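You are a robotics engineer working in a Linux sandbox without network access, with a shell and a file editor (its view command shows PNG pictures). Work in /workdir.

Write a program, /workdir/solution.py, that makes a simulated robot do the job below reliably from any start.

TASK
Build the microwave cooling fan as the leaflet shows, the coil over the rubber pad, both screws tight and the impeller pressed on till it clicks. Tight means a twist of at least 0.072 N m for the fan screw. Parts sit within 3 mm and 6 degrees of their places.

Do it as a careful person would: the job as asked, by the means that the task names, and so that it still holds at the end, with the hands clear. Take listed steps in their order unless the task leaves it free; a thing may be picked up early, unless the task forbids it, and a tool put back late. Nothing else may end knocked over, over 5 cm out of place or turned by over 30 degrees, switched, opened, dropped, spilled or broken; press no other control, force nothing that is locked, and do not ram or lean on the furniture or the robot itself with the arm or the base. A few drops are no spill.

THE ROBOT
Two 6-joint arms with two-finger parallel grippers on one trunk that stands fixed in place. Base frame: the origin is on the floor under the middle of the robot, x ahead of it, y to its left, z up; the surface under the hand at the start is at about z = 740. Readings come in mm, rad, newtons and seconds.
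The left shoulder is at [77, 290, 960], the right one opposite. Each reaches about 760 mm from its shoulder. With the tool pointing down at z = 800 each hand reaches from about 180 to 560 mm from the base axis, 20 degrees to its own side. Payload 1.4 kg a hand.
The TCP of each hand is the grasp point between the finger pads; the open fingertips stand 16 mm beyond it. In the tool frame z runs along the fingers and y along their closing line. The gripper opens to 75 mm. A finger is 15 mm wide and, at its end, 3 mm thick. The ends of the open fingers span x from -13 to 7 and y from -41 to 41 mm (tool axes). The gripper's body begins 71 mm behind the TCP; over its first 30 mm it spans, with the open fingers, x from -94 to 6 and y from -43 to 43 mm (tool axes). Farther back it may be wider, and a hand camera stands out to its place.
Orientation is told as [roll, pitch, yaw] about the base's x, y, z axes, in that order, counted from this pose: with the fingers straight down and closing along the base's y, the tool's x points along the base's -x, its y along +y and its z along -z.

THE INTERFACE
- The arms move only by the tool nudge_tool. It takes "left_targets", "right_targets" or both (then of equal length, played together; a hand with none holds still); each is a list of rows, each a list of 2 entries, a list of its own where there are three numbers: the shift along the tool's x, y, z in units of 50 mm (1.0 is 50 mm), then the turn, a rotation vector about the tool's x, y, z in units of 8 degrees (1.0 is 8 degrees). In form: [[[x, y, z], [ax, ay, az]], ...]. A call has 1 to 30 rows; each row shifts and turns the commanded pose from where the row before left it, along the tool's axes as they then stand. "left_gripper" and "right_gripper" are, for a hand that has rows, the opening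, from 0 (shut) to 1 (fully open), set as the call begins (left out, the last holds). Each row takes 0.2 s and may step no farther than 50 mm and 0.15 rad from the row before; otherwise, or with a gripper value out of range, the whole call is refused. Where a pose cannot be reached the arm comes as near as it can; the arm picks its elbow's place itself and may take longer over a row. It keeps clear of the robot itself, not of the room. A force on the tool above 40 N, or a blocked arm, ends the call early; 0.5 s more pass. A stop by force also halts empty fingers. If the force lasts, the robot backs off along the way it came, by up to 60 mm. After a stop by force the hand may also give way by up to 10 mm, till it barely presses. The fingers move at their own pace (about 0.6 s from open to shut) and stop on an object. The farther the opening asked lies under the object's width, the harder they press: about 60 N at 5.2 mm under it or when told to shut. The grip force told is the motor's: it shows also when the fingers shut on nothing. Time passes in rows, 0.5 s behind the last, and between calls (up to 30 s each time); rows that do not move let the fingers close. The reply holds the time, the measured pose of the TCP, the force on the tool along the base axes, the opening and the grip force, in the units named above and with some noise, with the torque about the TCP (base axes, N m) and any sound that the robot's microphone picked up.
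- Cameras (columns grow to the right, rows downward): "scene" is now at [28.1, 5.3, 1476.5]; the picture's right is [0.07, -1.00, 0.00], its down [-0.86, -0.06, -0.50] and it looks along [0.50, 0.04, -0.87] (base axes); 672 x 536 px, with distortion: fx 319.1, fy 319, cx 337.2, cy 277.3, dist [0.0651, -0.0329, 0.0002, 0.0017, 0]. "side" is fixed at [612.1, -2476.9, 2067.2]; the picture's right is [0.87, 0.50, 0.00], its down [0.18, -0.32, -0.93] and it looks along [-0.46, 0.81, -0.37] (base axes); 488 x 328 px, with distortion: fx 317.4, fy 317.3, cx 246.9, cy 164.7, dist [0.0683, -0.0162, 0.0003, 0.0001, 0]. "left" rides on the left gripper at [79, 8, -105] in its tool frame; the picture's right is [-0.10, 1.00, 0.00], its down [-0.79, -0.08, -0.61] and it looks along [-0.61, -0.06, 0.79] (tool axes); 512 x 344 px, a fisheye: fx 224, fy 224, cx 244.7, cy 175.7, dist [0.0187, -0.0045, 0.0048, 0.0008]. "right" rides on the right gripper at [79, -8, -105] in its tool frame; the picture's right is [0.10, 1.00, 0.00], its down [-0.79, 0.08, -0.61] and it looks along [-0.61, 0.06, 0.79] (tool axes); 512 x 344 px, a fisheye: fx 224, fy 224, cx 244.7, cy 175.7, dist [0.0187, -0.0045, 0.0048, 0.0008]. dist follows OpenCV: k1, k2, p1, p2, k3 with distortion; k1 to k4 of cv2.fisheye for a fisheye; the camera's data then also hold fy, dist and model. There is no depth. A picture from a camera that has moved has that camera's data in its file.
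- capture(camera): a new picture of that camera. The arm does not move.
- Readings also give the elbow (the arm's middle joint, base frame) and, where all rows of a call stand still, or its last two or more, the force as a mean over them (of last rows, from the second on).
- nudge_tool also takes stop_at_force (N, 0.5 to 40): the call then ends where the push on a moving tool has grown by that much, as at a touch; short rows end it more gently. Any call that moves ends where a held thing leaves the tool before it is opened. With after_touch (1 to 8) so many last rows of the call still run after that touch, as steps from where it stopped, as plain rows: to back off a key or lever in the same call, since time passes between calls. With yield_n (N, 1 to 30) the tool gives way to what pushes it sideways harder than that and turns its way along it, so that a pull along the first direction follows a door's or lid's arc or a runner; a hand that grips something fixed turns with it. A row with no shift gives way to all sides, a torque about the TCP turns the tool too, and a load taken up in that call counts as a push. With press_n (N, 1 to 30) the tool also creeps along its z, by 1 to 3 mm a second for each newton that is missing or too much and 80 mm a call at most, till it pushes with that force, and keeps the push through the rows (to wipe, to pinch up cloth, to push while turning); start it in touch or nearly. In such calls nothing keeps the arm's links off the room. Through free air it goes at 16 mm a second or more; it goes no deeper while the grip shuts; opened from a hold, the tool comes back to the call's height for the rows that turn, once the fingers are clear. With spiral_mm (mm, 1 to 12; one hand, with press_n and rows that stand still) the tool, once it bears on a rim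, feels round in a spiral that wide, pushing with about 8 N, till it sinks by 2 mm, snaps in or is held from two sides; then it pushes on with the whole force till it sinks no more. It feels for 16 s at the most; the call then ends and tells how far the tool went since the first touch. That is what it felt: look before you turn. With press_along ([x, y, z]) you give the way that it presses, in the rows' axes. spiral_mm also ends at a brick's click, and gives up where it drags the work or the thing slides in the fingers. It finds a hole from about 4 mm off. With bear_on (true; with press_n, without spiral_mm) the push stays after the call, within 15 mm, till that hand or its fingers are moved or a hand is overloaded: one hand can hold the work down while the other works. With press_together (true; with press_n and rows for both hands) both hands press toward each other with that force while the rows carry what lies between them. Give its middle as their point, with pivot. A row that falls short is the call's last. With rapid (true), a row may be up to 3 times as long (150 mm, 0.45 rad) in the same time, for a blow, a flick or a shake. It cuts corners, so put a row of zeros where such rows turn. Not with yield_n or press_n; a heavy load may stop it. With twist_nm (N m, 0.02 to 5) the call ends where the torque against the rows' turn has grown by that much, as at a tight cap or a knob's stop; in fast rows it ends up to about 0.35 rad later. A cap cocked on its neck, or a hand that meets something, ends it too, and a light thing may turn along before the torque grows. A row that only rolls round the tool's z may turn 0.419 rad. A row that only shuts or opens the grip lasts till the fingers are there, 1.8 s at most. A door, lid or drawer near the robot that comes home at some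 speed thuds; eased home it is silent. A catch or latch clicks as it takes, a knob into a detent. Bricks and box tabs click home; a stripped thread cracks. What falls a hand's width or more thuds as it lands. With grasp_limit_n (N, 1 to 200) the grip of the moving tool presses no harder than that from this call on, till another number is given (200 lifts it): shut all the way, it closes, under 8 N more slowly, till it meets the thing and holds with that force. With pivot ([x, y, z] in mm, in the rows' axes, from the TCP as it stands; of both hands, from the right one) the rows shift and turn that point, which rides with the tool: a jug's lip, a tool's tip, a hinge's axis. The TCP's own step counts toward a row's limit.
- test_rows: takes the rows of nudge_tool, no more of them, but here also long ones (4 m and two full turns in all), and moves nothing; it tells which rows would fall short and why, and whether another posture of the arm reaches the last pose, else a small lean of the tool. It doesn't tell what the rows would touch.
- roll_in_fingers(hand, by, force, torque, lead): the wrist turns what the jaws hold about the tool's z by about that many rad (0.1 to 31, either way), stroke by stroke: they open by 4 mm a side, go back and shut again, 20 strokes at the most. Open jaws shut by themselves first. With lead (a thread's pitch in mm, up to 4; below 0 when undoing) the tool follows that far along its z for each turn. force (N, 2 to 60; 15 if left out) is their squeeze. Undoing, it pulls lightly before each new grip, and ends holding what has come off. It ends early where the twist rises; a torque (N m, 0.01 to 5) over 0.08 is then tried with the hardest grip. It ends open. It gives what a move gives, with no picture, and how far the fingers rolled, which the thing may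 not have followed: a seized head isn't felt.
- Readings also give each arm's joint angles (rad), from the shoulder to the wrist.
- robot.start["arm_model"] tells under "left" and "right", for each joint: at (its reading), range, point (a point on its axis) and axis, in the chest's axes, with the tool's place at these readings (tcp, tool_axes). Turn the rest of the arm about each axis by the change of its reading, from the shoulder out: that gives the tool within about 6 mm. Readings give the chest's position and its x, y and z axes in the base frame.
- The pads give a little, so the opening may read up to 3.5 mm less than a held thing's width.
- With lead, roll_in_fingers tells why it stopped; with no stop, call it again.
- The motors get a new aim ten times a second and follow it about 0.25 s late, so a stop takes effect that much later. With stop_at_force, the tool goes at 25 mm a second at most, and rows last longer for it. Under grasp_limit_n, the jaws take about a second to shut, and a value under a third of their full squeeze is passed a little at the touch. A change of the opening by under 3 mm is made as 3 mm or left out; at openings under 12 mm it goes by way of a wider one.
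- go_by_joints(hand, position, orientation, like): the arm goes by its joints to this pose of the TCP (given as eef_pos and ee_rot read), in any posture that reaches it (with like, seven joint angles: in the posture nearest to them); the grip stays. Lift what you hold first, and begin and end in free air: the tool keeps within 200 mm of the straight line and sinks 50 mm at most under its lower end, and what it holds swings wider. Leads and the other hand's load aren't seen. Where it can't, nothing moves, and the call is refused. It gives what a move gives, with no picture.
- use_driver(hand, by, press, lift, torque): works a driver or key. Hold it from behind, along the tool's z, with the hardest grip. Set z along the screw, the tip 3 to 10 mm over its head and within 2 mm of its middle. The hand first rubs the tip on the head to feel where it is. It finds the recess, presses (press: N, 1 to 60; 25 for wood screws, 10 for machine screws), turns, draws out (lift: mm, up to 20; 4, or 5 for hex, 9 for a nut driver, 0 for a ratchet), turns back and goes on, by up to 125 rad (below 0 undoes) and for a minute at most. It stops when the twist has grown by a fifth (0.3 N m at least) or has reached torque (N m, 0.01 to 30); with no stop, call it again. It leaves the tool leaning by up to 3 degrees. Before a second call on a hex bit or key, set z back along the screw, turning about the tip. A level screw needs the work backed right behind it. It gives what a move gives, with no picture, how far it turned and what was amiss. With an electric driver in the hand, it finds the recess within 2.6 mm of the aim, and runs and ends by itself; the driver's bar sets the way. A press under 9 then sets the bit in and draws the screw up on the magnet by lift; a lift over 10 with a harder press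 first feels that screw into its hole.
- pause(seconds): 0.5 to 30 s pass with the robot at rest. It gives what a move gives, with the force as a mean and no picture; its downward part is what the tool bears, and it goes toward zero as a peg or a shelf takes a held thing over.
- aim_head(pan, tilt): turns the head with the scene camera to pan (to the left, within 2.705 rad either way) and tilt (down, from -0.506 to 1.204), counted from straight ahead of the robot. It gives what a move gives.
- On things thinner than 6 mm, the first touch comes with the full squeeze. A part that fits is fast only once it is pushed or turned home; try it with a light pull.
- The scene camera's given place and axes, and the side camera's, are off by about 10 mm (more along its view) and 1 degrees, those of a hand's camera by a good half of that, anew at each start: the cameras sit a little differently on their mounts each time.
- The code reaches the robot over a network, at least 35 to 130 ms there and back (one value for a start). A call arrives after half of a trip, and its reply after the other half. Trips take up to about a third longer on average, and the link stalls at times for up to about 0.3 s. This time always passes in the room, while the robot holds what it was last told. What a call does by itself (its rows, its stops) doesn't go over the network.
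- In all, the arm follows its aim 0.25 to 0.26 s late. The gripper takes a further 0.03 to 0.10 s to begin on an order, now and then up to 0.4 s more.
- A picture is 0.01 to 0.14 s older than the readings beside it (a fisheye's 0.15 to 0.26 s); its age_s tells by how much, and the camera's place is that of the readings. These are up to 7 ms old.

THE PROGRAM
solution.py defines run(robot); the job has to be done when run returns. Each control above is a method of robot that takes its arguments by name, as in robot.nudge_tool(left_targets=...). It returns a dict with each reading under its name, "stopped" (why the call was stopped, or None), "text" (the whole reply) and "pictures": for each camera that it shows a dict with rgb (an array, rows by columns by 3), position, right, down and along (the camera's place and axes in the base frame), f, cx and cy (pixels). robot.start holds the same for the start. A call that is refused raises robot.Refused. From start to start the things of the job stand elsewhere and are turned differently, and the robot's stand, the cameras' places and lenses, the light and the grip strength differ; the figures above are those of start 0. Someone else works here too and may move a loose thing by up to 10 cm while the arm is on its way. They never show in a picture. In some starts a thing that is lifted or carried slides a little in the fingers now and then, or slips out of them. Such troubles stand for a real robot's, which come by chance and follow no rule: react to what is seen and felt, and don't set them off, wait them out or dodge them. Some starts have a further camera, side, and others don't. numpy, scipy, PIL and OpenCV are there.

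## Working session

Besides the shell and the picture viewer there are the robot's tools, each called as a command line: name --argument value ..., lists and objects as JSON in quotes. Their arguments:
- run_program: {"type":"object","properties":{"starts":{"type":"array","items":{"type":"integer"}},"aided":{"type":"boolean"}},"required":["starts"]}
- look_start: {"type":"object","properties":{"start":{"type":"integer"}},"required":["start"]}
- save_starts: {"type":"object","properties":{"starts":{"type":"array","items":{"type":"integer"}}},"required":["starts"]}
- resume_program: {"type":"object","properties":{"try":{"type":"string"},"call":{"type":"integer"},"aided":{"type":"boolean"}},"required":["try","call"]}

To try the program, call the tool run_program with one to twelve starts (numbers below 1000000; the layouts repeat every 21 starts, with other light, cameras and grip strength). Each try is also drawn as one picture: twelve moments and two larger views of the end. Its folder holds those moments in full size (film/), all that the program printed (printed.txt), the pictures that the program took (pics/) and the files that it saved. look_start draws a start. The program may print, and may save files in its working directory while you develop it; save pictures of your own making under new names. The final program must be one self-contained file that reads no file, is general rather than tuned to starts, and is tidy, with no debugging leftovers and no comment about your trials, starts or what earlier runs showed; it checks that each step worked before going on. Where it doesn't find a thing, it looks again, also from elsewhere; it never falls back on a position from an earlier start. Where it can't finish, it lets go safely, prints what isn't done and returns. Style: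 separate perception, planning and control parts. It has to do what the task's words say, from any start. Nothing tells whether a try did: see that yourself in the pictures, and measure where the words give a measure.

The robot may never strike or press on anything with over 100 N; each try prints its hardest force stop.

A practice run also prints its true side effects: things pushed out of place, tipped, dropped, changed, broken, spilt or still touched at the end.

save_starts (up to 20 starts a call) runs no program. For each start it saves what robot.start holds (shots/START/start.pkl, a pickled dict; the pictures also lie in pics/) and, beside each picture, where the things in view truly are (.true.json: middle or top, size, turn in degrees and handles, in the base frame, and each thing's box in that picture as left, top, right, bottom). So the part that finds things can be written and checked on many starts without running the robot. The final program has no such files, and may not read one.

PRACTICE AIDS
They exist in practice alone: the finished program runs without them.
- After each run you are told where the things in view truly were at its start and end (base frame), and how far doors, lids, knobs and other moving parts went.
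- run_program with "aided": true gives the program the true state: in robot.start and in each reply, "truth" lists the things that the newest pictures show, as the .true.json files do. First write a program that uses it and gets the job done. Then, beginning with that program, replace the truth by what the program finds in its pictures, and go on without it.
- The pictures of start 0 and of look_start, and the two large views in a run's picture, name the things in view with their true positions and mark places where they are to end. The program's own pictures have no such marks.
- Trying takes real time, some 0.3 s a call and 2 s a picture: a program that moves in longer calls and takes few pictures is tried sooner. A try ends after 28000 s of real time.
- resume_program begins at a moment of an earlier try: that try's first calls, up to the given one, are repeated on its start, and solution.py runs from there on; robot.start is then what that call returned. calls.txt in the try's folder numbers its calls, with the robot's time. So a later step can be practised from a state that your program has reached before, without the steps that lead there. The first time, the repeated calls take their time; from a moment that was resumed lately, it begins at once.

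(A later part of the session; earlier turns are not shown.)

```bash
cd /workdir; cat src/55_swing.py src/60_arm.py
```

```text
# ======================================================================
# Planning: turning a screw with the wrist
# ======================================================================

SCREW_PAD = np.array([2.5, 0.0, 14.0])
SCREW_OPENING = 15.5


@dataclass
class Swing:
    """A posture round a screw, and the range of the last joint over which the wrist alone can turn it."""

    arm: object
    joints: np.ndarray
    rolls: np.ndarray
    cost: float


def wrist_path(arm, joints, axis, rolls):
    """Postures that differ in the wrist alone, one for each roll, and keep the pads on a vertical axis."""
    path = np.tile(joints, (len(rolls), 1))
    path[:, 5] = rolls
    for _ in range(5):
        pads = apply(arm.calibration.tool(path), SCREW_PAD)
        effects = arm.kinematics.jacobian(path, pads)[:, :2, 3:5]
        path[:, 3:5] += np.linalg.solve(effects, (axis - pads)[:, :2, None])[..., 0]
    return path


def plan_swing(arm, foot, obstacles, relief):
    """The best strokes round a screw that stands on this spot, among these points of the assembly; or None."""
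    outward = foot - arm.kinematics.root
    facing = turn(2, np.arctan2(outward[1], outward[0]))
    upright = turn(1, -np.arctan2(Kinematics.HAND[0] + SCREW_PAD[0], Kinematics.HAND[2] + SCREW_PAD[2])) @ TOOL_DOWN
    rolls, swings = np.arange(-1.8, 1.85, 0.1), []
    for forward, sideways in itertools.product(np.arange(-0.12, 0.45, 0.06), (-0.08, 0, 0.08)):
        tool = shift(*foot + 3 * UP) @ facing @ turn(1, -forward) @ turn(0, sideways) @ upright @ shift(*-SCREW_PAD)
        joints, margin = arm.calibration.joints(tool)
        if min(margin, arm.calibration.joints(moved(tool, 18 * UP))[1]) < 0.025:
            continue
        path = wrist_path(arm, joints, foot, rolls)
        tools = arm.calibration.tool(path)
        lowest = Hand.lowest(tools, SCREW_OPENING)
        highest = apply(tools, [(SCREW_PAD[0], y, Hand.TIP + Hand.SKIN) for y in (-4.3, 4.3)])[..., 2].max(-1)
        tools[:, 2, 3] += foot[2] - lowest
        room = Hand.shape(SCREW_OPENING).distance(apply(inverse(tools), obstacles)).min(-1)
        usable = (room > 0.3) & (arm.kinematics.margin(path) > 0.02) & (relief.grade(moved(tools, 35 * UP), SCREW_OPENING) > 0)
        stretch = 4 * max(1 - arm.kinematics.bend(joints) / 0.65, 0)
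        shunned = np.zeros(len(path)) + 0.3 * mishap_cost(arm, path)
        for first, last in itertools.combinations(range(len(rolls)), 2):
            window = slice(first, last + 1)
            if 5 <= last - first <= 18 and usable[window].all():
                cover = SCREW_HEAD - highest[window].max() + lowest[window].min()
                cost = (15 / (last - first) + 0.8 * max(3.2 - cover, 0) ** 2 + stretch ** 2
                        + 0.25 * max(2.5 - room[window].min(), 0) ** 2 + shunned[window].max())
                swings.append(Swing(arm, path[(first + last) // 2], rolls[window], cost))
                swings[-1].info=(forward,sideways,cover,room[window].min(),arm.kinematics.bend(joints)) #DBG
    return cheapest(swings)


def plan_screwing(arms, bench, screw):
    """The best way to turn a screw that stands in its place in the assembly, or None."""
    others = [thing for thing, built in zip(bench.assembly[1:], bench.built) if built is not screw]
    foot = apply(bench.base.frame, np.r_[screw.frame[:2, 3], BRIDGE_TOP])
    points = np.vstack([apply(thing.frame, thing.part.shape.skin) for thing in others])
    obstacles = points[points[:, 2] > foot[2] + 1.5][::3]
    return cheapest(plan_swing(arm, foot, obstacles, bench.relief()) for arm in arms)

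# ======================================================================
# Control: the arm
# ======================================================================

class Slack:
    """Learns how far each joint's command has to lead the joint: friction, sag and the load's weight."""

    STIFFNESS = np.array([80.0, 80.0, 80.0, 10.0, 10.0, 10.0])
    NOISE = np.array([2.5, 4.0, 5.0, 4.0, 2.0, 2.0]) * 1e-3

    def __init__(self, kinematics):
        self.kinematics = kinematics
        self.state = np.r_[0, -4, -2, 0, 0, 0, 10, 27, 18, 22, 20, 19, 0] * 1e-3
        self.covariance = np.diag(np.r_[1.5, 4, 4, 3, 2, 2, 1.5, 3, 3, 3, 2, 2, 0] ** 2 * 1e-6)
        self.rest = np.zeros(6)

    def _terms(self, q, sense):
        weight = 9.81e-3 * self.kinematics.jacobian(q)[2] / self.STIFFNESS
        friction = np.ones(6)
        friction[1] += 0.06 * (self.kinematics.gravity_torques(q)[1] - 8)
        return np.c_[np.eye(6), np.diag(sense * friction), weight]

    def lead(self, q, sense=0.0):
        return self._terms(q, sense) @ self.state + self.rest * (1 - np.abs(sense))

    def friction(self, q):
        return (self.lead(q, np.ones(6)) - self.lead(q, -np.ones(6))) / 2

    def learn_creep(self, creep):
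        """The big joints were to stand still, but have crept this far."""
        self.rest[:3] = np.clip(self.rest[:3] - 1.5 * creep[:3], -0.016, 0.016)

    def learn(self, q, sense, lead):
        terms = self._terms(q, sense)[sense != 0]
        if len(terms):
            self.covariance[:6, :6] += np.diag((0.15 * self.NOISE) ** 2)
            spread = terms @ self.covariance @ terms.T + np.diag(self.NOISE[sense != 0] ** 2)
            bound = 2.5 * np.sqrt(np.diag(spread))
            gain = self.covariance @ terms.T @ np.linalg.inv(spread)
            self.state = self.state + gain @ np.clip(lead[sense != 0] - terms @ self.state, -bound, bound)
            self.covariance = self.covariance - gain @ terms @ self.covariance

    def carry(self, mass):
        self.state[12] = mass
        self.covariance[12] = self.covariance[:, 12] = 0
        self.covariance[12, 12] = (0.3 * mass) ** 2


class Arm:
    """Moves one hand along paths of true poses."""

    ROW_MM, ROW_RAD, MOST_ROWS = 50.0, np.radians(8), 30
    LONGEST_MM, LONGEST_RAD = 48.0, 0.145
    SMALLEST_MOVE, MOST_STRAIN = 0.002, 0.14
    TRIM_NOISE = np.array([0, 0, 0, 4.0, 1.8, 3.0]) * 1e-3
    LASH = np.array([1.5, 0.01, 0.01, 0.5, 0.8, 0.7]) * 1e-3
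    WIND_UP = np.array([0.15, 0.05, 0.06, 0.06, 0.08, 0.07])

    def __init__(self, robot, side):
        self.robot, self.side = robot, side
        self.kinematics = Kinematics(side, robot.start)
        self.slack = Slack(self.kinematics)
        self.trim_lead, self.trims = np.array([0, 0, 0, 2.5, -1.3, -5.0]) * 1e-3, np.zeros(6)
        self.in_step = False
        self.heard = ""
        self.load = None
        self.mishaps = []
        self.aim = self._pose_in(robot.start)
        self.motors, self.sense = self.kinematics.solve(self.aim), np.zeros(6)
        self._read(robot.start)
        view = robot.start["pictures"][side]
        axes = Rotation.from_matrix(np.array([view["right"], view["down"], view["along"]]).T).as_matrix()
        self.calibration = Calibration(self.kinematics, inverse(self.aim) @ pose(axes, view["position"]))

    @property
    def tool(self):
        return self.calibration.tool(self.joints)

    @property
    def lowest(self):
        """The height of the fingertips."""
        return Hand.lowest(self.tool, self.opening)

    @property
    def has_heard_click(self):
        return "snap" in self.heard or "click" in self.heard

    def _pose_in(self, reply):
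        axes = Rotation.from_euler("xyz", reply[self.side + "_ee_rot"]).as_matrix()
        return pose(axes, reply[self.side + "_eef_pos"]) @ TOOL_DOWN

    def _read(self, reply):
        self.reply = reply
        self.opening = reply[self.side + "_gripper_width"]
        self.squeeze = reply[self.side + "_gripper_force"] #DBG
        self.moment = reply[self.side + "_moment"][2]
        angles = self.kinematics.own_angles(np.array(reply[self.side + "_joint angles"])[Kinematics.REAL_JOINTS])
        motors = self.kinematics.refine(angles, self._pose_in(reply))
        self.sense = np.clip(self.sense + (motors - self.motors) / self.LASH, -1, 1)
        self.motors = motors
        strain = np.clip(self.kinematics.solve(self.aim) - motors, -0.08, 0.08)
        self.joints = motors - self.LASH * self.sense - self.WIND_UP * strain

    def photograph(self):
        return Picture(self.robot.capture(camera=self.side)["pictures"][self.side], self)

    def rows(self, aims, stretch):
        rows = []
        for aim in aims:
            twist = to_twist(inverse(self.aim) @ aim)
            count = int(max(norm(twist[:3]) / self.LONGEST_MM, norm(twist[3:]) / self.LONGEST_RAD) / stretch) + 1
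            for stop in [blend(self.aim, aim, (i + 1) / count) for i in range(count)]:
                twist = to_twist(inverse(self.aim) @ stop)
                rows.append([(twist[:3] / self.ROW_MM).tolist(), (twist[3:] / self.ROW_RAD).tolist()])
                self.aim = stop
        return rows

    def command(self, joint_rows, opening=None, **options):
        """Sends joint commands, one for each row."""
        rows = self.rows(self.kinematics.forward(self.kinematics.within_limits(np.array(joint_rows))),
                         3 if options.get("rapid") else 1)
        if opening is not None:
            options[self.side + "_gripper"] = float(np.clip(opening / Hand.FULL_OPENING, 0, 1))
        for first in range(0, len(rows), self.MOST_ROWS):
            reply = self.robot.nudge_tool(**{self.side + "_targets": rows[first:first + self.MOST_ROWS]}, **options)
            self.heard += reply["text"]
            stopped = str(reply["stopped"] or "")
            if stopped:
                self.aim = self._pose_in(reply)
            self.in_step &= not stopped and "out of reach" not in reply["text"]
            self._read(reply)
            if "left the tool" in stopped or self.load and self.opening < self.load.least_opening:
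                raise Slipped(f"the {self.side} hand has lost its hold")
            if stopped:
                raise Stopped(f"the {self.side} arm was stopped: {stopped}")

    def resynchronise(self):
        """Gives an absolute command, so that the commanded pose is known. The hand must be in free air."""
        if not self.in_step:
            aim = self.kinematics.forward(self.joints)
            angles = Rotation.from_matrix((aim @ TOOL_DOWN)[:3, :3]).as_euler("xyz")
            try:
                reply = self.robot.go_by_joints(hand=self.side, position=aim[:3, 3].tolist(), orientation=angles.tolist())
            except self.robot.Refused:
                return
            self.aim, self.in_step = aim, True
            self._read(reply)

    def _timed(self, path, speed):
        """Joint positions along a path, one for each row, slower toward both its ends."""
        tools = self.kinematics.forward(path)
        turns = norm(rotation_vector(tools[:-1, :3, :3].swapaxes(1, 2) @ tools[1:, :3, :3]))
        along = np.r_[0, np.cumsum(np.maximum(norm(np.diff(tools[:, :3, 3], axis=0)), 330 * turns))]
        marks = np.linspace(0, along[-1], 200)
        speeds = np.minimum(speed, np.minimum(45 + 3.5 * marks, 18 + 4 * marks[::-1]))
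        times = np.r_[0, np.cumsum(np.diff(marks) / speeds[1:])]
        stops = np.interp(np.linspace(0, times[-1], 2 + int(times[-1] / 0.2))[1:], times, marks)
        return np.stack([np.interp(stops, along, angles) for angles in path.T], -1)

    def follow(self, path, speed=225.0, press=0.0, free=True, wait=0, **options):
        """Follows a path of joint angles, leading each joint by its friction.

        The hand first waits for some rows, and at the end the shoulder pushes on downward by press (mm).
        """
        reached, sense, travelled = self.joints, np.zeros(6), np.zeros(6)
        commands = []
        for q in self._timed(np.vstack([reached, path]), speed):
            way = np.where(np.abs(q - reached) > self.SMALLEST_MOVE, np.sign(q - reached), sense)
            step = np.where(way * (q - reached) > 0, q - reached, 0)
            reached, travelled, sense = reached + step, np.where(way == sense, travelled, 0) + step, way
            commands.append(reached + self.slack.lead(q, sense))
        first = np.sign(np.round((commands[0] - self.joints - self.slack.lead(self.joints)) / 0.01))
        start = [self.joints + self.slack.lead(self.joints, share * first) for share in [0.0] * wait + [0.7]]
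        end = [commands[-1], commands[-1], reached + self.slack.lead(reached)]
        if press:
            end = [commands[-1], commands[-1] + self._lowering(press / 2)] + [self._pressing(reached, press)] * 2
        self.command(start + commands + end, **options)
        if free and not press and self.kinematics.bend(reached) > 0.45:
            self.slack.learn(reached, sense * (np.abs(travelled) > 0.012), commands[-1] - self.joints)

    def line_to(self, goal, start=None):
        start = self.tool if start is None else start
        path = straight(self.calibration, start, goal)
        if path is None:
            ends, margins = self.calibration.joints(np.array([start, goal]))
            if margins[1] < 0.005:
                raise Failed(f"the {self.side} arm does not reach there")
            return joint_line(*ends)
        return path

    def glide(self, *goals, speed=120.0, **options):
        """Goes in straight lines through these poses."""
        self.follow(np.vstack([self.line_to(goal, start) for start, goal in zip((None, *goals), goals)]), speed, **options)

    def land(self, *goals, speed=80.0, tolerance=3.5):
        """Glides, and comes anew from a little higher while it ends too far off."""
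        target = apply(goals[-1], Hand.PAD)
        for attempt in range(3):
            self.glide(*goals, speed=speed)
            error = apply(self.tool, Hand.PAD) - target
            say('     land', now(), error, 'bend %.2f'%self.kinematics.bend(self.joints)) #DBG
            if norm(error) < tolerance + 1.5 * attempt:
                return
            self.rise(10 - min(error[2], 5))
            goals = [moved(goals[-1], -0.6 * np.clip(error, -5, 5))]

    def sweep(self, path, opening=None, press=0.0):
        """Sets the fingers, then turns the wrist quickly along a path. The shoulder may press down meanwhile."""
        stops = np.vstack([self.joints, path[(len(path) - 1) % 2::2]])
        senses = np.clip(np.diff(stops, axis=0) * (0, 0, 0, 1, 1, 1) / self.SMALLEST_MOVE, -1, 1) + SHOULDER * bool(press)
        rows = [q + self.slack.lead(q, sense) + self._lowering(press) for q, sense in zip(stops[1:], senses)]
        start = np.r_[path[0, :3], self.joints[3:]]
        waiting = [] if opening is None else [start + self.slack.lead(start)] * 3
        self.command(waiting + rows + rows[-1:], opening, rapid=True)

    def grip(self, opening, **options):
        """Shuts or opens the fingers, the arm's command staying as it is."""
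        self.command([self.kinematics.solve(self.aim)], opening, **options)

    def take(self, load):
        self.load = load
        self.slack.carry(load.part.mass)

    def release(self, opening):
        self.load = None
        self.slack.carry(0.0)
        self.grip(min(opening, Hand.FULL_OPENING), grasp_limit_n=200)

    def rise(self, height, speed=120.0):
        """Goes straight up, or by the shoulder where that is out of reach."""
        path = straight(self.calibration, self.tool, raised(self.calibration, self.tool, height))
        self.follow(joint_line(self.joints, self.joints - self._lowering(height)) if path is None else path, speed, free=False)

    def _lowering(self, depth):
        """The turn of the shoulder that lowers the hand by this much."""
        return SHOULDER * depth / -self.kinematics.jacobian(self.joints)[2, 1]

    def _yielding(self, q, force):
        """How far the joints give under a force that the fingertips exert."""
        return self.kinematics.jacobian(q, apply(self.kinematics.forward(q), Hand.PAD))[:3].T @ force * 1e-3 / Slack.STIFFNESS

    def _pressing(self, q, depth):
        """The command that presses down by the shoulder while friction keeps the other joints still."""
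        lowering = self._lowering(depth)
        braced = self._yielding(q, -UP)
        bound = 0.6 * self.slack.friction(q)
        return q + self.slack.lead(q, SHOULDER) + lowering + np.clip(braced * lowering[1] / braced[1], -bound, bound) * (1 - SHOULDER)

    def _lowered_to(self, point, height):
        """The joint angles at which the shoulder alone has brought a point of the hand to this height."""
        q = self.joints
        for _ in range(3):
            place = apply(self.calibration.tool(q), point)
            q = q + SHOULDER * (height - place[2]) / self.kinematics.jacobian(q, place)[2, 1]
        return q

    def hover_for(self, goal, gap):
        """The pose from which the shoulder alone lowers the hand to the goal."""
        q, _ = self.calibration.joints(goal)
        return self.calibration.tool(q + SHOULDER * gap / self.kinematics.jacobian(q)[2, 1])

    def trim(self, goal, point, tolerance, span=0.0, tries=3, level=False):
        """Corrects with the wrist where a point of the hand will come down, or where it is if it stays level.

        The span (mm) weighs the hand's turn. Returns how far (mm) it still misses.
        """
        target = apply(goal, point)
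        weights = np.array([1, 1, 0, 9, 9, span])
        for attempt in range(tries + 1):
            q = self.joints if level else self._lowered_to(point, target[2])
            tool = self.calibration.tool(q)
            error = weights * np.r_[target - apply(tool, point), rotation_vector(goal[:3, :3] @ tool[:3, :3].T)]
            miss = norm(error[[0, 1, 5]])
            if miss < tolerance * (1 + 0.25 * attempt) or attempt == tries:
                return miss
            effects = self.kinematics.jacobian(q, target)
            effects = weights[:, None] * (effects - (not level) * np.outer(effects[:, 1], effects[2] / effects[2, 1]))
            steps = [np.linalg.solve(e.T @ e + np.diag([1, 1, 1, 1, 1, 60.0]), e.T @ error)
                     for e in (effects * np.r_[0, 0, 0, used] for used in itertools.product((0, 1), repeat=3))]
            self._step_wrist(min(steps[1:], key=lambda step: norm(error - effects @ step) ** 2 + 60 * step[5] ** 2
                                 + (norm(effects.T) ** 2) @ (self.TRIM_NOISE * (step != 0)) ** 2))

    def _step_wrist(self, step):
        """Lands wrist joints finely: each backs off, and then comes to its goal from the same side as ever."""
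        q, motors, used = self.joints, self.motors, 1.0 * (step != 0)
        back = q + step - 0.018 * used + self.slack.lead(q, -used)
        stroke = q + step + self.slack.lead(q, used) + self.trim_lead * used
        self.command([back] * (2 if np.abs(step).max() < 0.03 else 3) + [stroke] * 3 + [q + step + self.slack.lead(q)])
        say('     wrist', now(), self.side, (step*1e3).round()[3:], 'short', ((q+step-self.joints)*used*1e3).round(1)[3:], 'lead', ((self.trim_lead+self.slack.lead(q,used))*1e3).round()[3:], 'creep', ((self.motors-motors)*1e3).round(1)[:3], 'rest', (self.slack.rest*1e3).round()[:3]) #DBG
        self.slack.learn_creep(self.motors - motors)
        self.trims += used
        self.trim_lead += used * np.clip(q + step - self.joints, -0.012, 0.012) / np.clip(self.trims + 0.5, 1, 4)

    def dip(self, point, height, press, opening=None):
        """Lowers a point of the hand to this height by the shoulder alone, and presses on by some mm."""
        q, end = self.joints, self._pressing(self._lowered_to(point, height), press)
        start = q + self.slack.lead(q, SHOULDER)
        self.command([start + share * (end - start) for share in (0.15, 0.45, 0.75, 1, 1)], opening)

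    def rub(self, strength=3.0):
        """Keeps pressing while it pushes sideways all round, ever harder, till the part finds its guide."""
        pressing = self.kinematics.solve(self.aim)
        angles, forces = np.arange(14) * 1.87, np.linspace(1.2, strength, 14)
        self.command([pressing + self._yielding(self.joints, force * np.array([np.cos(a), np.sin(a), 0])) * (1, 0, 1, 1, 1, 6)
                      for a, force in zip(angles, forces)] + [pressing])

    def push(self, force, rows=5):
        """Presses down with this force (N), aslant only as far as the wrist would be overstrained otherwise."""
        q, start = self.joints, self.kinematics.solve(self.aim)
        yielding, sideways = self._yielding(q, -force * UP), np.array([self._yielding(q, way) for way in np.eye(3)[:2]]).T
        excess = (yielding - np.clip(yielding, -self.MOST_STRAIN, self.MOST_STRAIN))[3:5]
        yielding -= sideways @ np.linalg.lstsq(sideways[3:5], excess, rcond=0.2)[0]
        end = q + self.slack.lead(q, np.clip(yielding / self.slack.friction(q), -1, 1) * (SHOULDER + 0.5 * (1 - SHOULDER))) + yielding
        self.command(np.linspace(start, end, rows + 1)[1:])

    def ease(self, rows=2):
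        """Takes the strain off the arm where it is."""
        self.command(np.linspace(self.kinematics.solve(self.aim), self.joints + self.slack.lead(self.joints), rows + 1)[1:])
```

```bash
cd /workdir; cat src/70_scout.py src/80_handle.py
```

```text
# ======================================================================
# Control: moving about and looking round
# ======================================================================

class Crew:
    """The two arms at the bench. One works while the other waits at its side."""

    # Poses of the left hand (x, y, yaw, pitch), high and near the robot; the right hand's are mirrored.
    WAITING = (255, 470, 0.5, 0.0)
    FIRST_VIEWS = ((300, 400, 0, -0.55), (320, 270, -0.5, -0.35), (290, 240, 0, 0.1), (330, 110, 0, -0.55),
                   (300, 40, -0.9, 0), (275, 300, 0, -0.1), WAITING)
    HEIGHT = 950.0

    def __init__(self, robot):
        self.arms = [Arm(robot, side) for side in SIDES]
        self.bench = Bench()
        self.pictures = []
        self.working = None

    def posture(self, arm, x, y, yaw, pitch):
        side = np.sign(arm.kinematics.root[1])
        return arm.calibration.joints(tool_pose((x, side * y, self.HEIGHT), side * yaw, pitch))[0]

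    def travel(self, arm, joints, opening=None):
        """Brings an arm to a posture, over all that stands on the bench."""
        if self.working not in (None, arm):
            self.withdraw()
        self.working = arm
        arm.resynchronise()
        widest = max(opening or 0, arm.opening)
        arm.follow(plan_transit(arm.calibration, self.bench.relief(), arm.joints, joints, widest, arm.load), opening=opening)

    def approach(self, arm, tool, opening=None):
        joints, margin = arm.calibration.joints(tool)
        if margin < 0.01:
            raise Failed(f"the {arm.side} arm does not reach there")
        self.travel(arm, joints, opening)

    def withdraw(self):
        if self.working:
            self.travel(self.working, self.posture(self.working, *self.WAITING))
            self.working = None

    def view(self, arm, target, distance, earlier=()):
        """A picture of a place, in a list; the list is empty if this arm cannot look there."""
        postures = np.array([picture.joints for picture in earlier if picture.arm is arm])
        joints = plan_view(arm, target, self.bench.relief(), distance, postures)
        if joints is None:
            return []
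        self.travel(arm, joints, None if arm.load else Hand.FULL_OPENING)
        return [arm.photograph()]

    def views(self, target, distances):
        """Pictures of a place from several sides, by the working arm unless it is loaded or does not reach."""
        pictures = []
        for arm in sorted(self.arms, key=lambda arm: (arm.load is not None, arm is not self.working)):
            for distance in distances[len(pictures):]:
                pictures += self.view(arm, target, distance, pictures)
        return pictures

    def wake(self):
        """Brings both arms to their sides, and finds how their cameras sit."""
        for arm in self.arms:
            arm.resynchronise()
            arm.follow(joint_line(arm.joints, self.posture(arm, *self.WAITING)), opening=Hand.FULL_OPENING)
            wide = arm.photograph()
            arm.grip(35)
            arm.calibration.find_mount([wide, arm.photograph()])

    def glance(self):
        """Finds the base and the leaflet from near the robot, before any hand goes out over the bench."""
        for arm in self.arms:
            pictures = []
            for view in self.FIRST_VIEWS:
                arm.follow(joint_line(arm.joints, self.posture(arm, *view)), opening=Hand.FULL_OPENING)
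                pictures.append(arm.photograph())
            arm.calibration.find_tint(pictures)
            self.pictures += pictures
        calibrate(self.bench.find_base(self.pictures))
        self.bench.refine(self.pictures, 16)
        self.bench.clutter, self.bench.bare = map_clutter(self.pictures, self.bench.things)
        self.bench.clutter[self.bench.clutter > TABLE_Z + 25] += 55

    def tour(self):
        """Looks at the base from many postures, which calibrates the arms, and over the whole bench."""
        for arm in self.arms:
            pictures = []
            for distance in (290, 330, 270, 310):
                pictures += self.view(arm, self.bench.base.middle, distance, pictures)
            self.pictures += pictures
            self.bench.refine(self.pictures, 8)
            for _ in range(3):
                self.pictures += self.view(arm, least_seen(arm, self.bench, self.pictures), 290)
        self.bench.refine(self.pictures, 8)
        self.bench.survey(self.pictures)
        self.bench.refine(self.pictures, 2)
        self.bench.clutter, self.bench.bare = map_clutter(self.pictures, self.bench.things)

    def seek(self, part, near=None):
        """Looks for a missing part: round a place, then in the first pictures, then afresh all over the bench."""
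        bench, wanted = self.bench, self.bench.missing(part)
        if near is not None:
            bench.find(part, self.views(np.r_[near[:2], TABLE_Z], (280, 250)), Chart.around(near, 140))
        if bench.missing(part) == wanted:
            bench.find(part, self.pictures, ignored=bench.vacated)
        if bench.missing(part) == wanted:
            pictures = []
            for arm in sorted(self.arms, key=lambda arm: arm is not self.working):
                for _ in range(5):
                    pictures += self.view(arm, least_seen(arm, bench, pictures), 270)
            bench.find(part, pictures)

    def seek_base(self):
        """Makes sure of the base's place, and looks for it anew if it has been moved."""
        pictures = self.views(self.bench.base.middle, (300, 330, 280))
        if all(self.bench.sight_base(picture) is None for picture in pictures):
            self.bench.find_base(pictures)

    def confirm_last_built(self, pictures):
        """Makes sure that the part last put in is there, looking from other sides where it does not show."""
        bench = self.bench
        shown = [bench.shows_last_built(picture) for picture in pictures]
        if not any(shown):
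            shown += [bench.shows_last_built(picture) for picture in self.views(bench.assembly[-1].middle, (230, 260))]
        if not any(shown) and shown.count(False) > 1:
            raise Failed(f"the {bench.built.pop().part.name} is not in its place")


# ======================================================================
# Control: handling the parts
# ======================================================================

SOFT_SQUEEZE = 10.0
GAP = 5.0


def hover(crew, grasp):
    """Brings the fingers over a thing. Returns whether it lies as planned for."""
    arm, thing, planned = grasp.arm, grasp.thing, grasp.thing.frame
    crew.approach(arm, raised(arm.calibration, grasp.tool, PICK_HOVER), grasp.opening)
    if not crew.bench.follow(thing, arm.photograph(), (9, 24)):
        raise Gone(thing)
    change = to_twist(inverse(planned) @ thing.frame)
    return norm(change[3:]) < 0.2 and norm(change[:3]) < 13


def drag(grasp, goal):
    """Sets the shut fingers down behind a thing, and pulls it along the table to the goal."""
    arm, thing, tip = grasp.arm, grasp.thing, Hand.TIP * UP
    pull = (goal - thing.frame)[:3, 3] * (1, 1, 0)
    arm.land(arm.hover_for(grasp.tool, 14), tolerance=5)
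    arm.dip(tip, apply(grasp.tool, tip)[2], 6.0)
    arm.ease()
    arm.glide(moved(arm.tool, pull), speed=40, free=False)
    thing.frame = moved(thing.frame, 0.9 * pull)
    arm.ease()
    arm.rise(PICK_HOVER)


def pick(bench, grasp):
    """Takes up the thing under the fingers."""
    arm, thing = grasp.arm, grasp.thing
    for attempt in range(3):
        in_hand = close_in(bench, grasp)
        error = apply(in_hand, grasp.grip.point) - apply(grasp.in_hand, grasp.grip.point)
        say('   ', now(), 'in hand error', error) #DBG
        if norm(error * (1, 0.6, 0.6)) < 2.0 + 0.8 * attempt:
            break
        arm.rise(16)
    else:
        raise Failed(f"the fingers do not come down round the {thing.part.name}")
    arm.grip(0, grasp_limit_n=SOFT_SQUEEZE if thing.part.soft else 200)
    load = Load(thing.part, grasp.grip, grasp.grip.squared(in_hand), thing.frame)
    say('   ', now(), 'closed %.1f %.1f N'%(arm.opening, arm.squeeze), load.in_hand[:3,3]) #DBG
    if not load.least_opening < arm.opening < grasp.grip.width + 1.5 + 12 * bool(grasp.askew):
        raise Failed(f"the fingers did not get hold of the {thing.part.name}")
    bench.remove(thing)
    arm.take(load)
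    arm.rise(PICK_HOVER - 6)
    say('   ', now(), 'lifted %.1f %.1f N'%(arm.opening, arm.squeeze), screws(arm.robot, 752)) #DBG
    if thing.part is SCREW:
        load.settle_screw(arm.photograph())


def close_in(bench, grasp):
    """Brings the open fingers down round a thing. Returns its pose in the tool's frame."""
    arm, thing = grasp.arm, grasp.thing
    arm.land(arm.hover_for(grasp.tool, GAP * grasp.on_table))
    bench.follow(thing, arm.photograph())
    if arm.trim(grasp.tool, Hand.PAD, 1.0, level=not grasp.on_table) > 4 or not grasp.on_table:
        return inverse(arm.tool) @ thing.frame
    arm.dip(Hand.PAD, apply(grasp.tool, Hand.PAD)[2], 9.0)
    picture = arm.photograph()
    above = arm.lowest - Hand.lowest(grasp.tool, arm.opening)
    say('   ', now(), 'contact above %.1f'%above) #DBG
    if abs(above) < 6:
        lesson = np.clip(0.65 * above, -2, 2)
        thing.frame = moved(along_ray(thing.frame, picture.camera[:3, 3], above), -lesson * UP)
        arm.calibration.lower(lesson)
    bench.follow(thing, picture)
    return inverse(arm.tool) @ thing.frame


def set_down(crew, arm, frame):
    """Puts the load on the table in this pose."""
    load = arm.load
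    crew.approach(arm, moved(frame @ inverse(load.in_hand), PLACE_HOVER * UP))
    load.resight(arm.photograph())
    arm.glide(moved(frame @ inverse(load.in_hand), 1.0 * UP), speed=60, press=6.0)
    thing = load.at(arm.tool)
    thing.frame = moved(frame, (thing.frame - frame)[:3, 3] * (1, 1, 0))
    arm.ease()
    arm.release(arm.opening + 18)
    crew.bench.loose.append(thing)
    arm.rise(PICK_HOVER)


class Fitting:
    """Brings the load of an arm onto its guide, and down to its seat."""

    PRESS = 13.0
    # A picture tells distance poorly, so later tries aim this far beyond the guide or short of it.
    PROBES = (0.0, 0.0, 1.3, -1.3, 2.4, -2.4, 0.0)

    def __init__(self, crew, arm, slot, goal):
        self.crew, self.bench, self.arm, self.slot, self.load = crew, crew.bench, arm, slot, arm.load
        self.base = self.bench.base.frame
        self.turned = (inverse(self.base) @ goal)[:3, :3]
        # Depths under the guide's top: down to the first the part may still rest on it, from the second it is surely in.
        self.resting, self.sunk = {SCREW: (2.0, 6.0), IMPELLER: (2.2, 2.2)}.get(slot.part, (4.5, 4.5))

    def tool_for(self, point):
        """The hand's pose that has the part's origin at this point of the base's frame."""
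        return self.base @ pose(self.turned, point) @ inverse(self.load.in_hand)

    @property
    def place(self):
        """Where the part's origin is in the base's frame."""
        return (inverse(self.base) @ self.arm.tool @ self.load.in_hand)[:3, 3]

    @property
    def depth(self):
        return self.slot.entry - self.place[2]

    @property
    def aside(self):
        """How far the part is off its guide's axis."""
        return (self.place - self.bench.entry(self.slot)) * (1, 1, 0)

    def look(self):
        picture = self.arm.photograph()
        self.load.resight(picture)
        held = self.load.at(picture.tool)
        self.base = self.bench.sight_base(picture, held)
        if self.base is None:
            raise Gone(self.bench.base)
        for thing in self.bench.built:
            if thing.part is self.slot.guide:
                self.bench.sight_built(picture, self.base, thing, held)
        say('   ', now(), 'look: off entry', self.place-self.bench.entry(self.slot), 'turn', (rotation_vector((inverse(self.base)@held.frame)[:3,:3]@self.turned.T)*1e3).round(), 'open %.1f'%self.arm.opening, screws(self.arm.robot)) #DBG
        return picture

    def line_of_sight(self, picture):
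        """From the camera to the part, in the base's frame."""
        return unit(self.place - apply(inverse(self.base), picture.camera[:3, 3]))

    def come_over(self):
        """Brings the part over the assembly."""
        self.crew.approach(self.arm, self.tool_for(self.bench.entry(self.slot) * (1, 1, 0) + (self.bench.top + PLACE_HOVER) * UP))
        self.look()

    def touch_down(self, probe):
        """Lowers the part onto its guide as exactly as may be, and rubs it about if it does not sink."""
        arm, entry = self.arm, self.bench.entry(self.slot)
        over = [self.tool_for(entry * (1, 1, 0) + (self.place[2] - 10) * UP)] * bool(self.depth < -32)
        arm.land(*over, arm.hover_for(self.tool_for(entry), GAP), speed=60)
        beyond = unit(self.line_of_sight(self.look()) * (1, 1, 0))
        goal, origin = self.tool_for(self.bench.entry(self.slot) + probe * beyond), self.load.in_hand[:3, 3]
        miss = arm.trim(goal, origin, 0.35, span=POST_X * self.slot.part.keyed)
        arm.dip(origin, apply(goal, origin)[2], self.PRESS)
        say('   ', now(), 'trim miss %.2f probe %.1f dip depth %.1f'%(miss, probe, self.depth), self.aside[:2]) #DBG
        if self.depth < self.sunk:
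            arm.rub()
            say('   ', now(), 'rub depth %.1f'%self.depth, self.aside[:2]) #DBG
        if self.resting < self.depth < self.sunk:
            arm.dip(origin, apply(arm.tool, origin)[2], self.PRESS)
            arm.rub()
            say('   ', now(), 'rub again depth %.1f'%self.depth, self.aside[:2]) #DBG

    def learn_from_touch(self, picture):
        """The part rests on its guide, so an error in height tells that it is nearer or farther than thought."""
        steepness = self.line_of_sight(picture)[2] ** 2
        rise = self.depth * steepness / (steepness + 0.12)
        self.load.in_hand = inverse(self.arm.tool) @ along_ray(self.load.at(self.arm.tool).frame, picture.camera[:3, 3], rise)

    def engage(self):
        """Feels for the guide, again and again till the part sinks onto it."""
        slot = self.slot
        for probe in self.PROBES:
            self.touch_down(probe)
            picture = self.look()
            if self.depth > self.sunk and slot.part is SCREW and not self.load.tip_is_hidden(picture):
                raise Failed("the screw has passed beside its hole")
            if self.depth > self.sunk and norm(self.aside) < 5.5 and (slot.part is not IMPELLER or self.press_home()):
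                return
            if abs(self.depth) < self.resting:
                self.learn_from_touch(picture)
            elif self.depth > 0 and self.sunk > 4.7:
                self.sunk -= 0.6
            self.arm.rise(13 + max(self.depth, 0))
        raise Failed(f"the {slot.part.name} does not go onto the {slot.guide.name}")

    def press_home(self):
        """Pushes ever harder while the part stays on its guide. Returns whether it has clicked."""
        arm, start = self.arm, self.aside
        arm.heard = ""
        with contextlib.suppress(Stopped):
            for force in (10, 17, 21, 24, 27, 30):
                arm.push(force)
                say('   ', now(), 'push', force, self.place-self.slot.frame[:3,3], (rotation_vector((inverse(self.base)@self.load.at(arm.tool).frame)[:3,:3]@self.turned.T)*1e3).round(), arm.reply[arm.side+'_ft_force']) #DBG
                if arm.has_heard_click or norm(self.aside - start) > 7 or self.place[2] < self.slot.seat - 12:
                    break
        arm.ease(5)
        return arm.has_heard_click

    def seat(self):
        """Slides the part down its guide, shaking it free where it sticks. Returns whether it is home or will drop there."""
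        arm, slot = self.arm, self.slot
        if slot.part in (SCREW, IMPELLER):
            return True
        arm.glide(self.tool_for(slot.frame[:3, 3] + self.aside - np.clip(self.aside, -1, 1) + UP), speed=50, press=7.0)
        for attempt in range(4):
            say('   ', now(), 'seat', self.place-slot.frame[:3,3], arm.reply[arm.side+'_ft_force']) #DBG
            if self.place[2] < slot.seat + (1.0 if slot.part is BLUE_BRIDGE else 4.0):
                return True
            arm.rub(3.0 + attempt)
            arm.push(6.0 if slot.part is BLUE_BRIDGE else 6.0 + 3 * attempt)
        arm.ease()
        self.look()
        return self.place[2] < slot.seat + (10.0 if slot.part in (GROMMET, SPACER, COLLAR) else 3.5)

    def let_go(self):
        arm = self.arm
        self.look() #DBG
        arm.ease()
        self.bench.built.append(Thing(self.slot.part, self.slot.frame @ pose(self.turned if self.slot.part is IMPELLER else None)))
        arm.release(self.load.grip.width + RELEASE_ROOM)
        arm.rise(max(TABLE_Z + self.bench.top + 12 - arm.lowest, 25))

    def run(self):
        self.come_over()
        self.engage()
        if not self.seat():
            raise Failed(f"the {self.slot.part.name} does not go home")
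        self.let_go()
        self.crew.confirm_last_built([self.arm.photograph()])
```

```bash
cd /workdir; cat src/85_screw.py src/90_job.py
```

```text
class Screwing:
    """Turns a standing screw down with the fingers, till the wrist feels that it is tight."""

    WIDE = 22.0
    MOST_TURN = 75.0
    # Twists (N m): the first sign of the seat, what is aimed at to be safely over the leaflet's 0.072,
    # and what a tight screw must bear at once under a fresh grip.
    SEATING = 0.04
    TIGHT = 0.12
    FIRM = 0.085

    def __init__(self, crew, screw):
        self.crew, self.bench, self.screw = crew, crew.bench, screw
        self.swing = plan_screwing(crew.arms, crew.bench, screw)
        if self.swing is None:
            raise Failed("no hand can turn the screw where it stands")
        self.arm, self.stance = self.swing.arm, self.swing.joints
        self.foot = apply(self.bench.base.frame, np.r_[screw.frame[:2, 3], BRIDGE_TOP])
        self.touching = -np.inf
        self.idle_moments = []
        say(now(), 'SWING', self.arm.side, self.swing.rolls[[0,-1]], np.array(self.swing.info)) #DBG

    @property
    def path(self):
        return wrist_path(self.arm, self.stance, self.foot, self.swing.rolls)

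    @property
    def twist(self):
        """The twist on the fingers, beyond what the wrist's friction shows in free strokes."""
        return self.arm.moment - np.mean(self.idle_moments)

    @property
    def clearance(self):
        """How high the fingertips are over the bridge."""
        return self.arm.lowest - self.foot[2]

    @property
    def turn_left(self):
        """How far the screw has yet to be turned at the least, by the count of the strokes so far."""
        return (self.screw.frame[2, 3] - SCREW_HOME) / THREAD_PITCH * 2 * np.pi

    def look(self):
        """Finds the screw's axis."""
        base = self.bench.sight_base(self.arm.photograph())
        if base is None:
            raise Gone(self.bench.base)
        self.foot = apply(base, np.r_[self.screw.frame[:2, 3], BRIDGE_TOP])

    def come_round(self):
        """Brings the open fingers down round the head, and feels what it takes to turn the wrist there."""
        arm, tool = self.arm, self.arm.calibration.tool(self.swing.joints)
        self.crew.approach(arm, raised(arm.calibration, tool, 36), self.WIDE)
        self.look()
        tool = moved(tool, self.foot - apply(tool, SCREW_PAD))
        tool = moved(tool, (self.foot[2] + 4.5 - Hand.lowest(tool, SCREW_OPENING)) * UP)
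        arm.land(raised(arm.calibration, tool, 12), tool, speed=60)
        self.stance = arm.joints
        self.look()
        self.wind_back()
        for stretch in np.array_split(self.path[1:], 3):
            arm.sweep(stretch)
            self.idle_moments.append(arm.moment)
        say('    idle', self.idle_moments) #DBG

    def wind_back(self):
        """Opens the fingers and brings them to the start of a stroke, round the head."""
        arm, path, motors = self.arm, self.path, self.arm.motors
        arm.sweep(path[:max(np.searchsorted(path[:, 5], arm.joints[5] - 0.04), 1)][::-1], SCREW_OPENING)
        arm.slack.learn_creep(arm.motors - motors)
        self.stance = arm.joints
        arm.trim(arm.calibration.tool(self.path[0]), SCREW_PAD, 1.8, span=3.0, tries=2, level=True)
        self.back = np.r_[(apply(arm.tool, SCREW_PAD) - self.foot)[:2], self.clearance] #DBG

    def come_down(self, height=0.0):
        """Lowers the open fingers to this height over the bridge, or till they touch it."""
        arm = self.arm
        for _ in range(3):
            above = self.clearance
            if above < (height + 1.5 if height else self.touching + 0.9):
                return
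            arm.dip(SCREW_PAD, apply(arm.tool, SCREW_PAD)[2] - above + height, 0.0 if height else 8.0, SCREW_OPENING - 3.1)
            arm.ease()
            self.stance = arm.joints
            if not height and not 1.5 < self.clearance < above - 0.5:
                self.touching = self.clearance
            say('      down', now(), '%.1f -> %.1f'%(above, self.clearance)) #DBG

    def turn(self, path, opening=None, press=0.0):
        """Turns the head between the shut fingers, and counts how far the screw has come down."""
        arm, before = self.arm, self.arm.tool
        arm.sweep(path, opening, press)
        if arm.opening < 5.5:
            raise Slipped("the fingers have missed the screw's head")
        turned = rotation_vector(arm.tool[:3, :3] @ before[:3, :3].T)[2]
        self.screw.frame = moved(self.screw.frame, turned / (2 * np.pi) * THREAD_PITCH * UP)

    def run_down(self, starting):
        """A quick stroke, pressing while the thread is to take. Returns whether the screw ran freely."""
        arm = self.arm
        self.wind_back()
        self.come_down(4.0 * starting)
        self.turn(self.path[1:], 0, 6.0 * starting)
        say('   ', now(), 't%.0f'%arm.reply['t'], 'back', self.back.round(1), 'end', (apply(arm.tool, SCREW_PAD) - self.foot)[:2].round(1), 'held %.1f'%arm.opening, 'low %.1f'%self.clearance, 'twist %.3f'%self.twist, 'left %.1f'%self.turn_left, screws(arm.robot)) #DBG
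        closing = unit(arm.tool[:3, 1] * (1, 1, 0))
        self.foot = self.foot + 0.3 * closing * ((apply(arm.tool, SCREW_PAD) - self.foot) @ closing)
        if self.twist < self.SEATING:
            self.idle_moments.append(arm.moment)
        return self.twist < self.TIGHT

    def tighten(self, enough):
        """A stroke in short steps, till the twist is enough. Returns how far it went then, or None if it stayed less."""
        arm, twists = self.arm, []
        self.wind_back()
        self.come_down()
        arm.grip(0)
        stance, axis, roll = arm.joints, apply(arm.tool, SCREW_PAD), arm.joints[5] + 0.07
        while roll < self.swing.rolls[-1] + 0.05:
            self.turn(wrist_path(arm, stance, axis, [roll]))
            twists.append(self.twist)
            say('     tighten', now(), self.back.round(1) if len(twists)==1 else '', 'roll %.2f twist %.3f held %.1f low %.1f left %.1f'%(arm.joints[5]-stance[5], self.twist, arm.opening, self.clearance, self.turn_left), screws(arm.robot)) #DBG
            if sum(twists[-2:]) > 2 * enough or sum(twists[-5:]) > 4.2 * enough:
                return roll - stance[5]
            roll += 0.25 if twists[-1] < self.SEATING else 0.12 if twists[-1] < 0.7 * enough else 0.04
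        return None

    def turn_home(self):
        """Quick strokes while the head is surely off its seat, then careful ones till a fresh grip finds it tight."""
        stroke, free, resisted, slips = np.ptp(self.swing.rolls), True, False, 0
        for count in range(int(self.MOST_TURN / stroke)):
            try:
                if free and self.turn_left > stroke + 5.0:
                    free = self.run_down(starting=self.turn_left > 30.0)
                else:
                    went = self.tighten(self.FIRM if resisted else self.TIGHT)
                    if resisted and went is not None and went < 0.45:
                        return
                    resisted = went is not None
                    free = not resisted
                slips = 0
            except Slipped:
                slips, self.touching = slips + 1, -np.inf
                say('    SLIP', now()) #DBG
                if slips > 2:
                    raise
                self.arm.ease()
                self.arm.release(SCREW_OPENING)
                self.look()
        raise Failed("the screw does not get tight")

    def run(self):
        self.come_round()
        self.turn_home()
        self.arm.ease()
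        self.arm.release(self.WIDE - 4)
        self.arm.rise(42)


# ======================================================================
# The job
# ======================================================================

ATTEMPTS = 6


def survey(crew):
    crew.wake()
    crew.glance()
    crew.tour()


def gather(crew):
    for _ in range(6):
        transfer = plan_gathering(crew.arms, crew.bench)
        if transfer is None:
            return
        say(now(), 'PLAN drag', transfer.grasp.thing.part.name, transfer.grasp.arm.side, 'cost %.1f'%transfer.cost, transfer.grasp.thing.middle, 'tilt %.2f'%(np.pi-lean(transfer.grasp.tool))) #DBG
        if hover(crew, transfer.grasp):
            drag(transfer.grasp, transfer.goal)


def fetch(crew, slot):
    """Gets a part for this slot into a hand. Returns the arm and the pose in which the part is to end."""
    bench, detours = crew.bench, 0
    for _ in range(8):
        if not any(thing.part is slot.part for thing in bench.loose):
            crew.seek(slot.part)
        transfer = plan_fetch(crew.arms, bench, slot, detours)
        if transfer is None:
            raise Failed(f"no {slot.part.name} lies within reach")
        grasp = transfer.grasp
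        say(now(), 'PLAN', slot.part.name, grasp.arm.side, 'relay '+grasp.thing.part.name if transfer.relay else '', 'cost %.1f'%transfer.cost, grasp.thing.middle, 'tilt %.2f %.2f'%(np.pi-lean(grasp.tool), np.pi-lean(transfer.goal@inverse(grasp.held))), 'J6 %.1f %.1f'%tuple(grasp.arm.calibration.joints(np.array([grasp.tool,transfer.goal@inverse(grasp.held)]))[0][:,5]), 'bend %.2f %.2f'%(grasp.bend,grasp.arm.kinematics.bend(grasp.arm.calibration.joints(transfer.goal@inverse(grasp.held))[0])), 'grip', grasp.grip and grasp.grip.width) #DBG
        if not hover(crew, grasp):
            continue
        if grasp.grip is None:
            drag(grasp, transfer.goal)
            continue
        pick(bench, grasp)
        if not transfer.relay:
            return grasp.arm, (plan_fitting([present_grasp(grasp.arm)], slot, bench, bench.relief()) or transfer).goal
        set_down(crew, grasp.arm, transfer.goal)
        detours += grasp.thing.part is slot.part
    raise Failed(f"the {slot.part.name} could not be taken up")


def fill(crew, slot):
    if len(crew.bench.built) == LEAFLET.index(slot):
        arm, goal = fetch(crew, slot)
        Fitting(crew, arm, slot, goal).run()


def tighten(crew, slot):
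    Screwing(crew, crew.bench.built[LEAFLET.index(slot)]).run()


def list_steps():
    """The leaflet's steps with their wording. The screws are tightened once both stand in their holes."""
    steps = [(f"fit the {slot.part.name}", fill, slot) for slot in LEAFLET]
    screws = [slot for slot in LEAFLET if slot.part is SCREW]
    after = LEAFLET.index(screws[-1]) + 1
    return steps[:after] + [("tighten a screw", tighten, slot) for slot in screws] + steps[after:]


def get_clear(crew):
    """Lifts the working hand, with its load, off whatever it is at."""
    arm = crew.working
    arm.ease()
    if arm.load is None:
        arm.release(arm.opening + RELEASE_ROOM)
    points = Hand.finger_points(round(arm.opening)) if arm.load is None else arm.load.points
    points = apply(arm.tool, points)
    below = max(crew.bench.relief().widened(12.0)[BENCH.cells(points)].max(), TABLE_Z)
    arm.rise(np.clip(below + 20 - points[:, 2].min(), 15, 130), speed=60)


def recover(crew, trouble):
    """After a mishap: gets the hand clear and empty, and finds again what is no longer where it was."""
    arm, bench, lost = crew.working, crew.bench, None
    if arm:
        if arm.load and (isinstance(trouble, Slipped) or arm.opening < arm.load.least_opening):
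            lost = arm.load.at(arm.tool)
            arm.release(lost.part.grips[0].width + RELEASE_ROOM)
        arm.mishaps.append(arm.joints)
        get_clear(crew)
    if isinstance(trouble, Gone) and trouble.thing is bench.base:
        crew.seek_base()
    elif isinstance(trouble, Gone):
        lost = trouble.thing
        bench.remove(lost)
    for arm in crew.arms:
        if arm.load:
            set_down(crew, arm, plan_parking(arm, bench))
    if lost:
        crew.seek(lost.part, lost.middle)


def persist(crew, step, *arguments):
    """Does a step, starting it anew after each mishap."""
    trouble = None
    for _ in range(ATTEMPTS):
        try:
            if trouble:
                recover(crew, trouble)
            return step(crew, *arguments)
        except Failed as failure:
            print(f"Trouble: {failure}.")
            say(now(), 'TROUBLE', failure); report(crew.arms[0].robot) #DBG
            trouble = failure
    raise trouble


def stand_down(crew):
    """Puts down whatever is still held, and brings the hands to the robot's sides."""
    try:
        if crew.working:
            get_clear(crew)
        for arm in crew.arms:
            if arm.load:
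                set_down(crew, arm, plan_parking(arm, crew.bench))
        crew.withdraw()
    except Failed as failure:
        print(f"The hands could not be withdrawn: {failure}.")


def run(robot):
    crew, steps = Crew(robot), list_steps()
    try:
        survey(crew)
        persist(crew, gather)
        while steps:
            persist(crew, *steps[0][1:])
            steps.pop(0)
        print("The fan is built.")
    except Failed as failure:
        print(f"Given up, as {failure}. Not done: {'; '.join(wording for wording, *_ in steps)}.")
    stand_down(crew)
```

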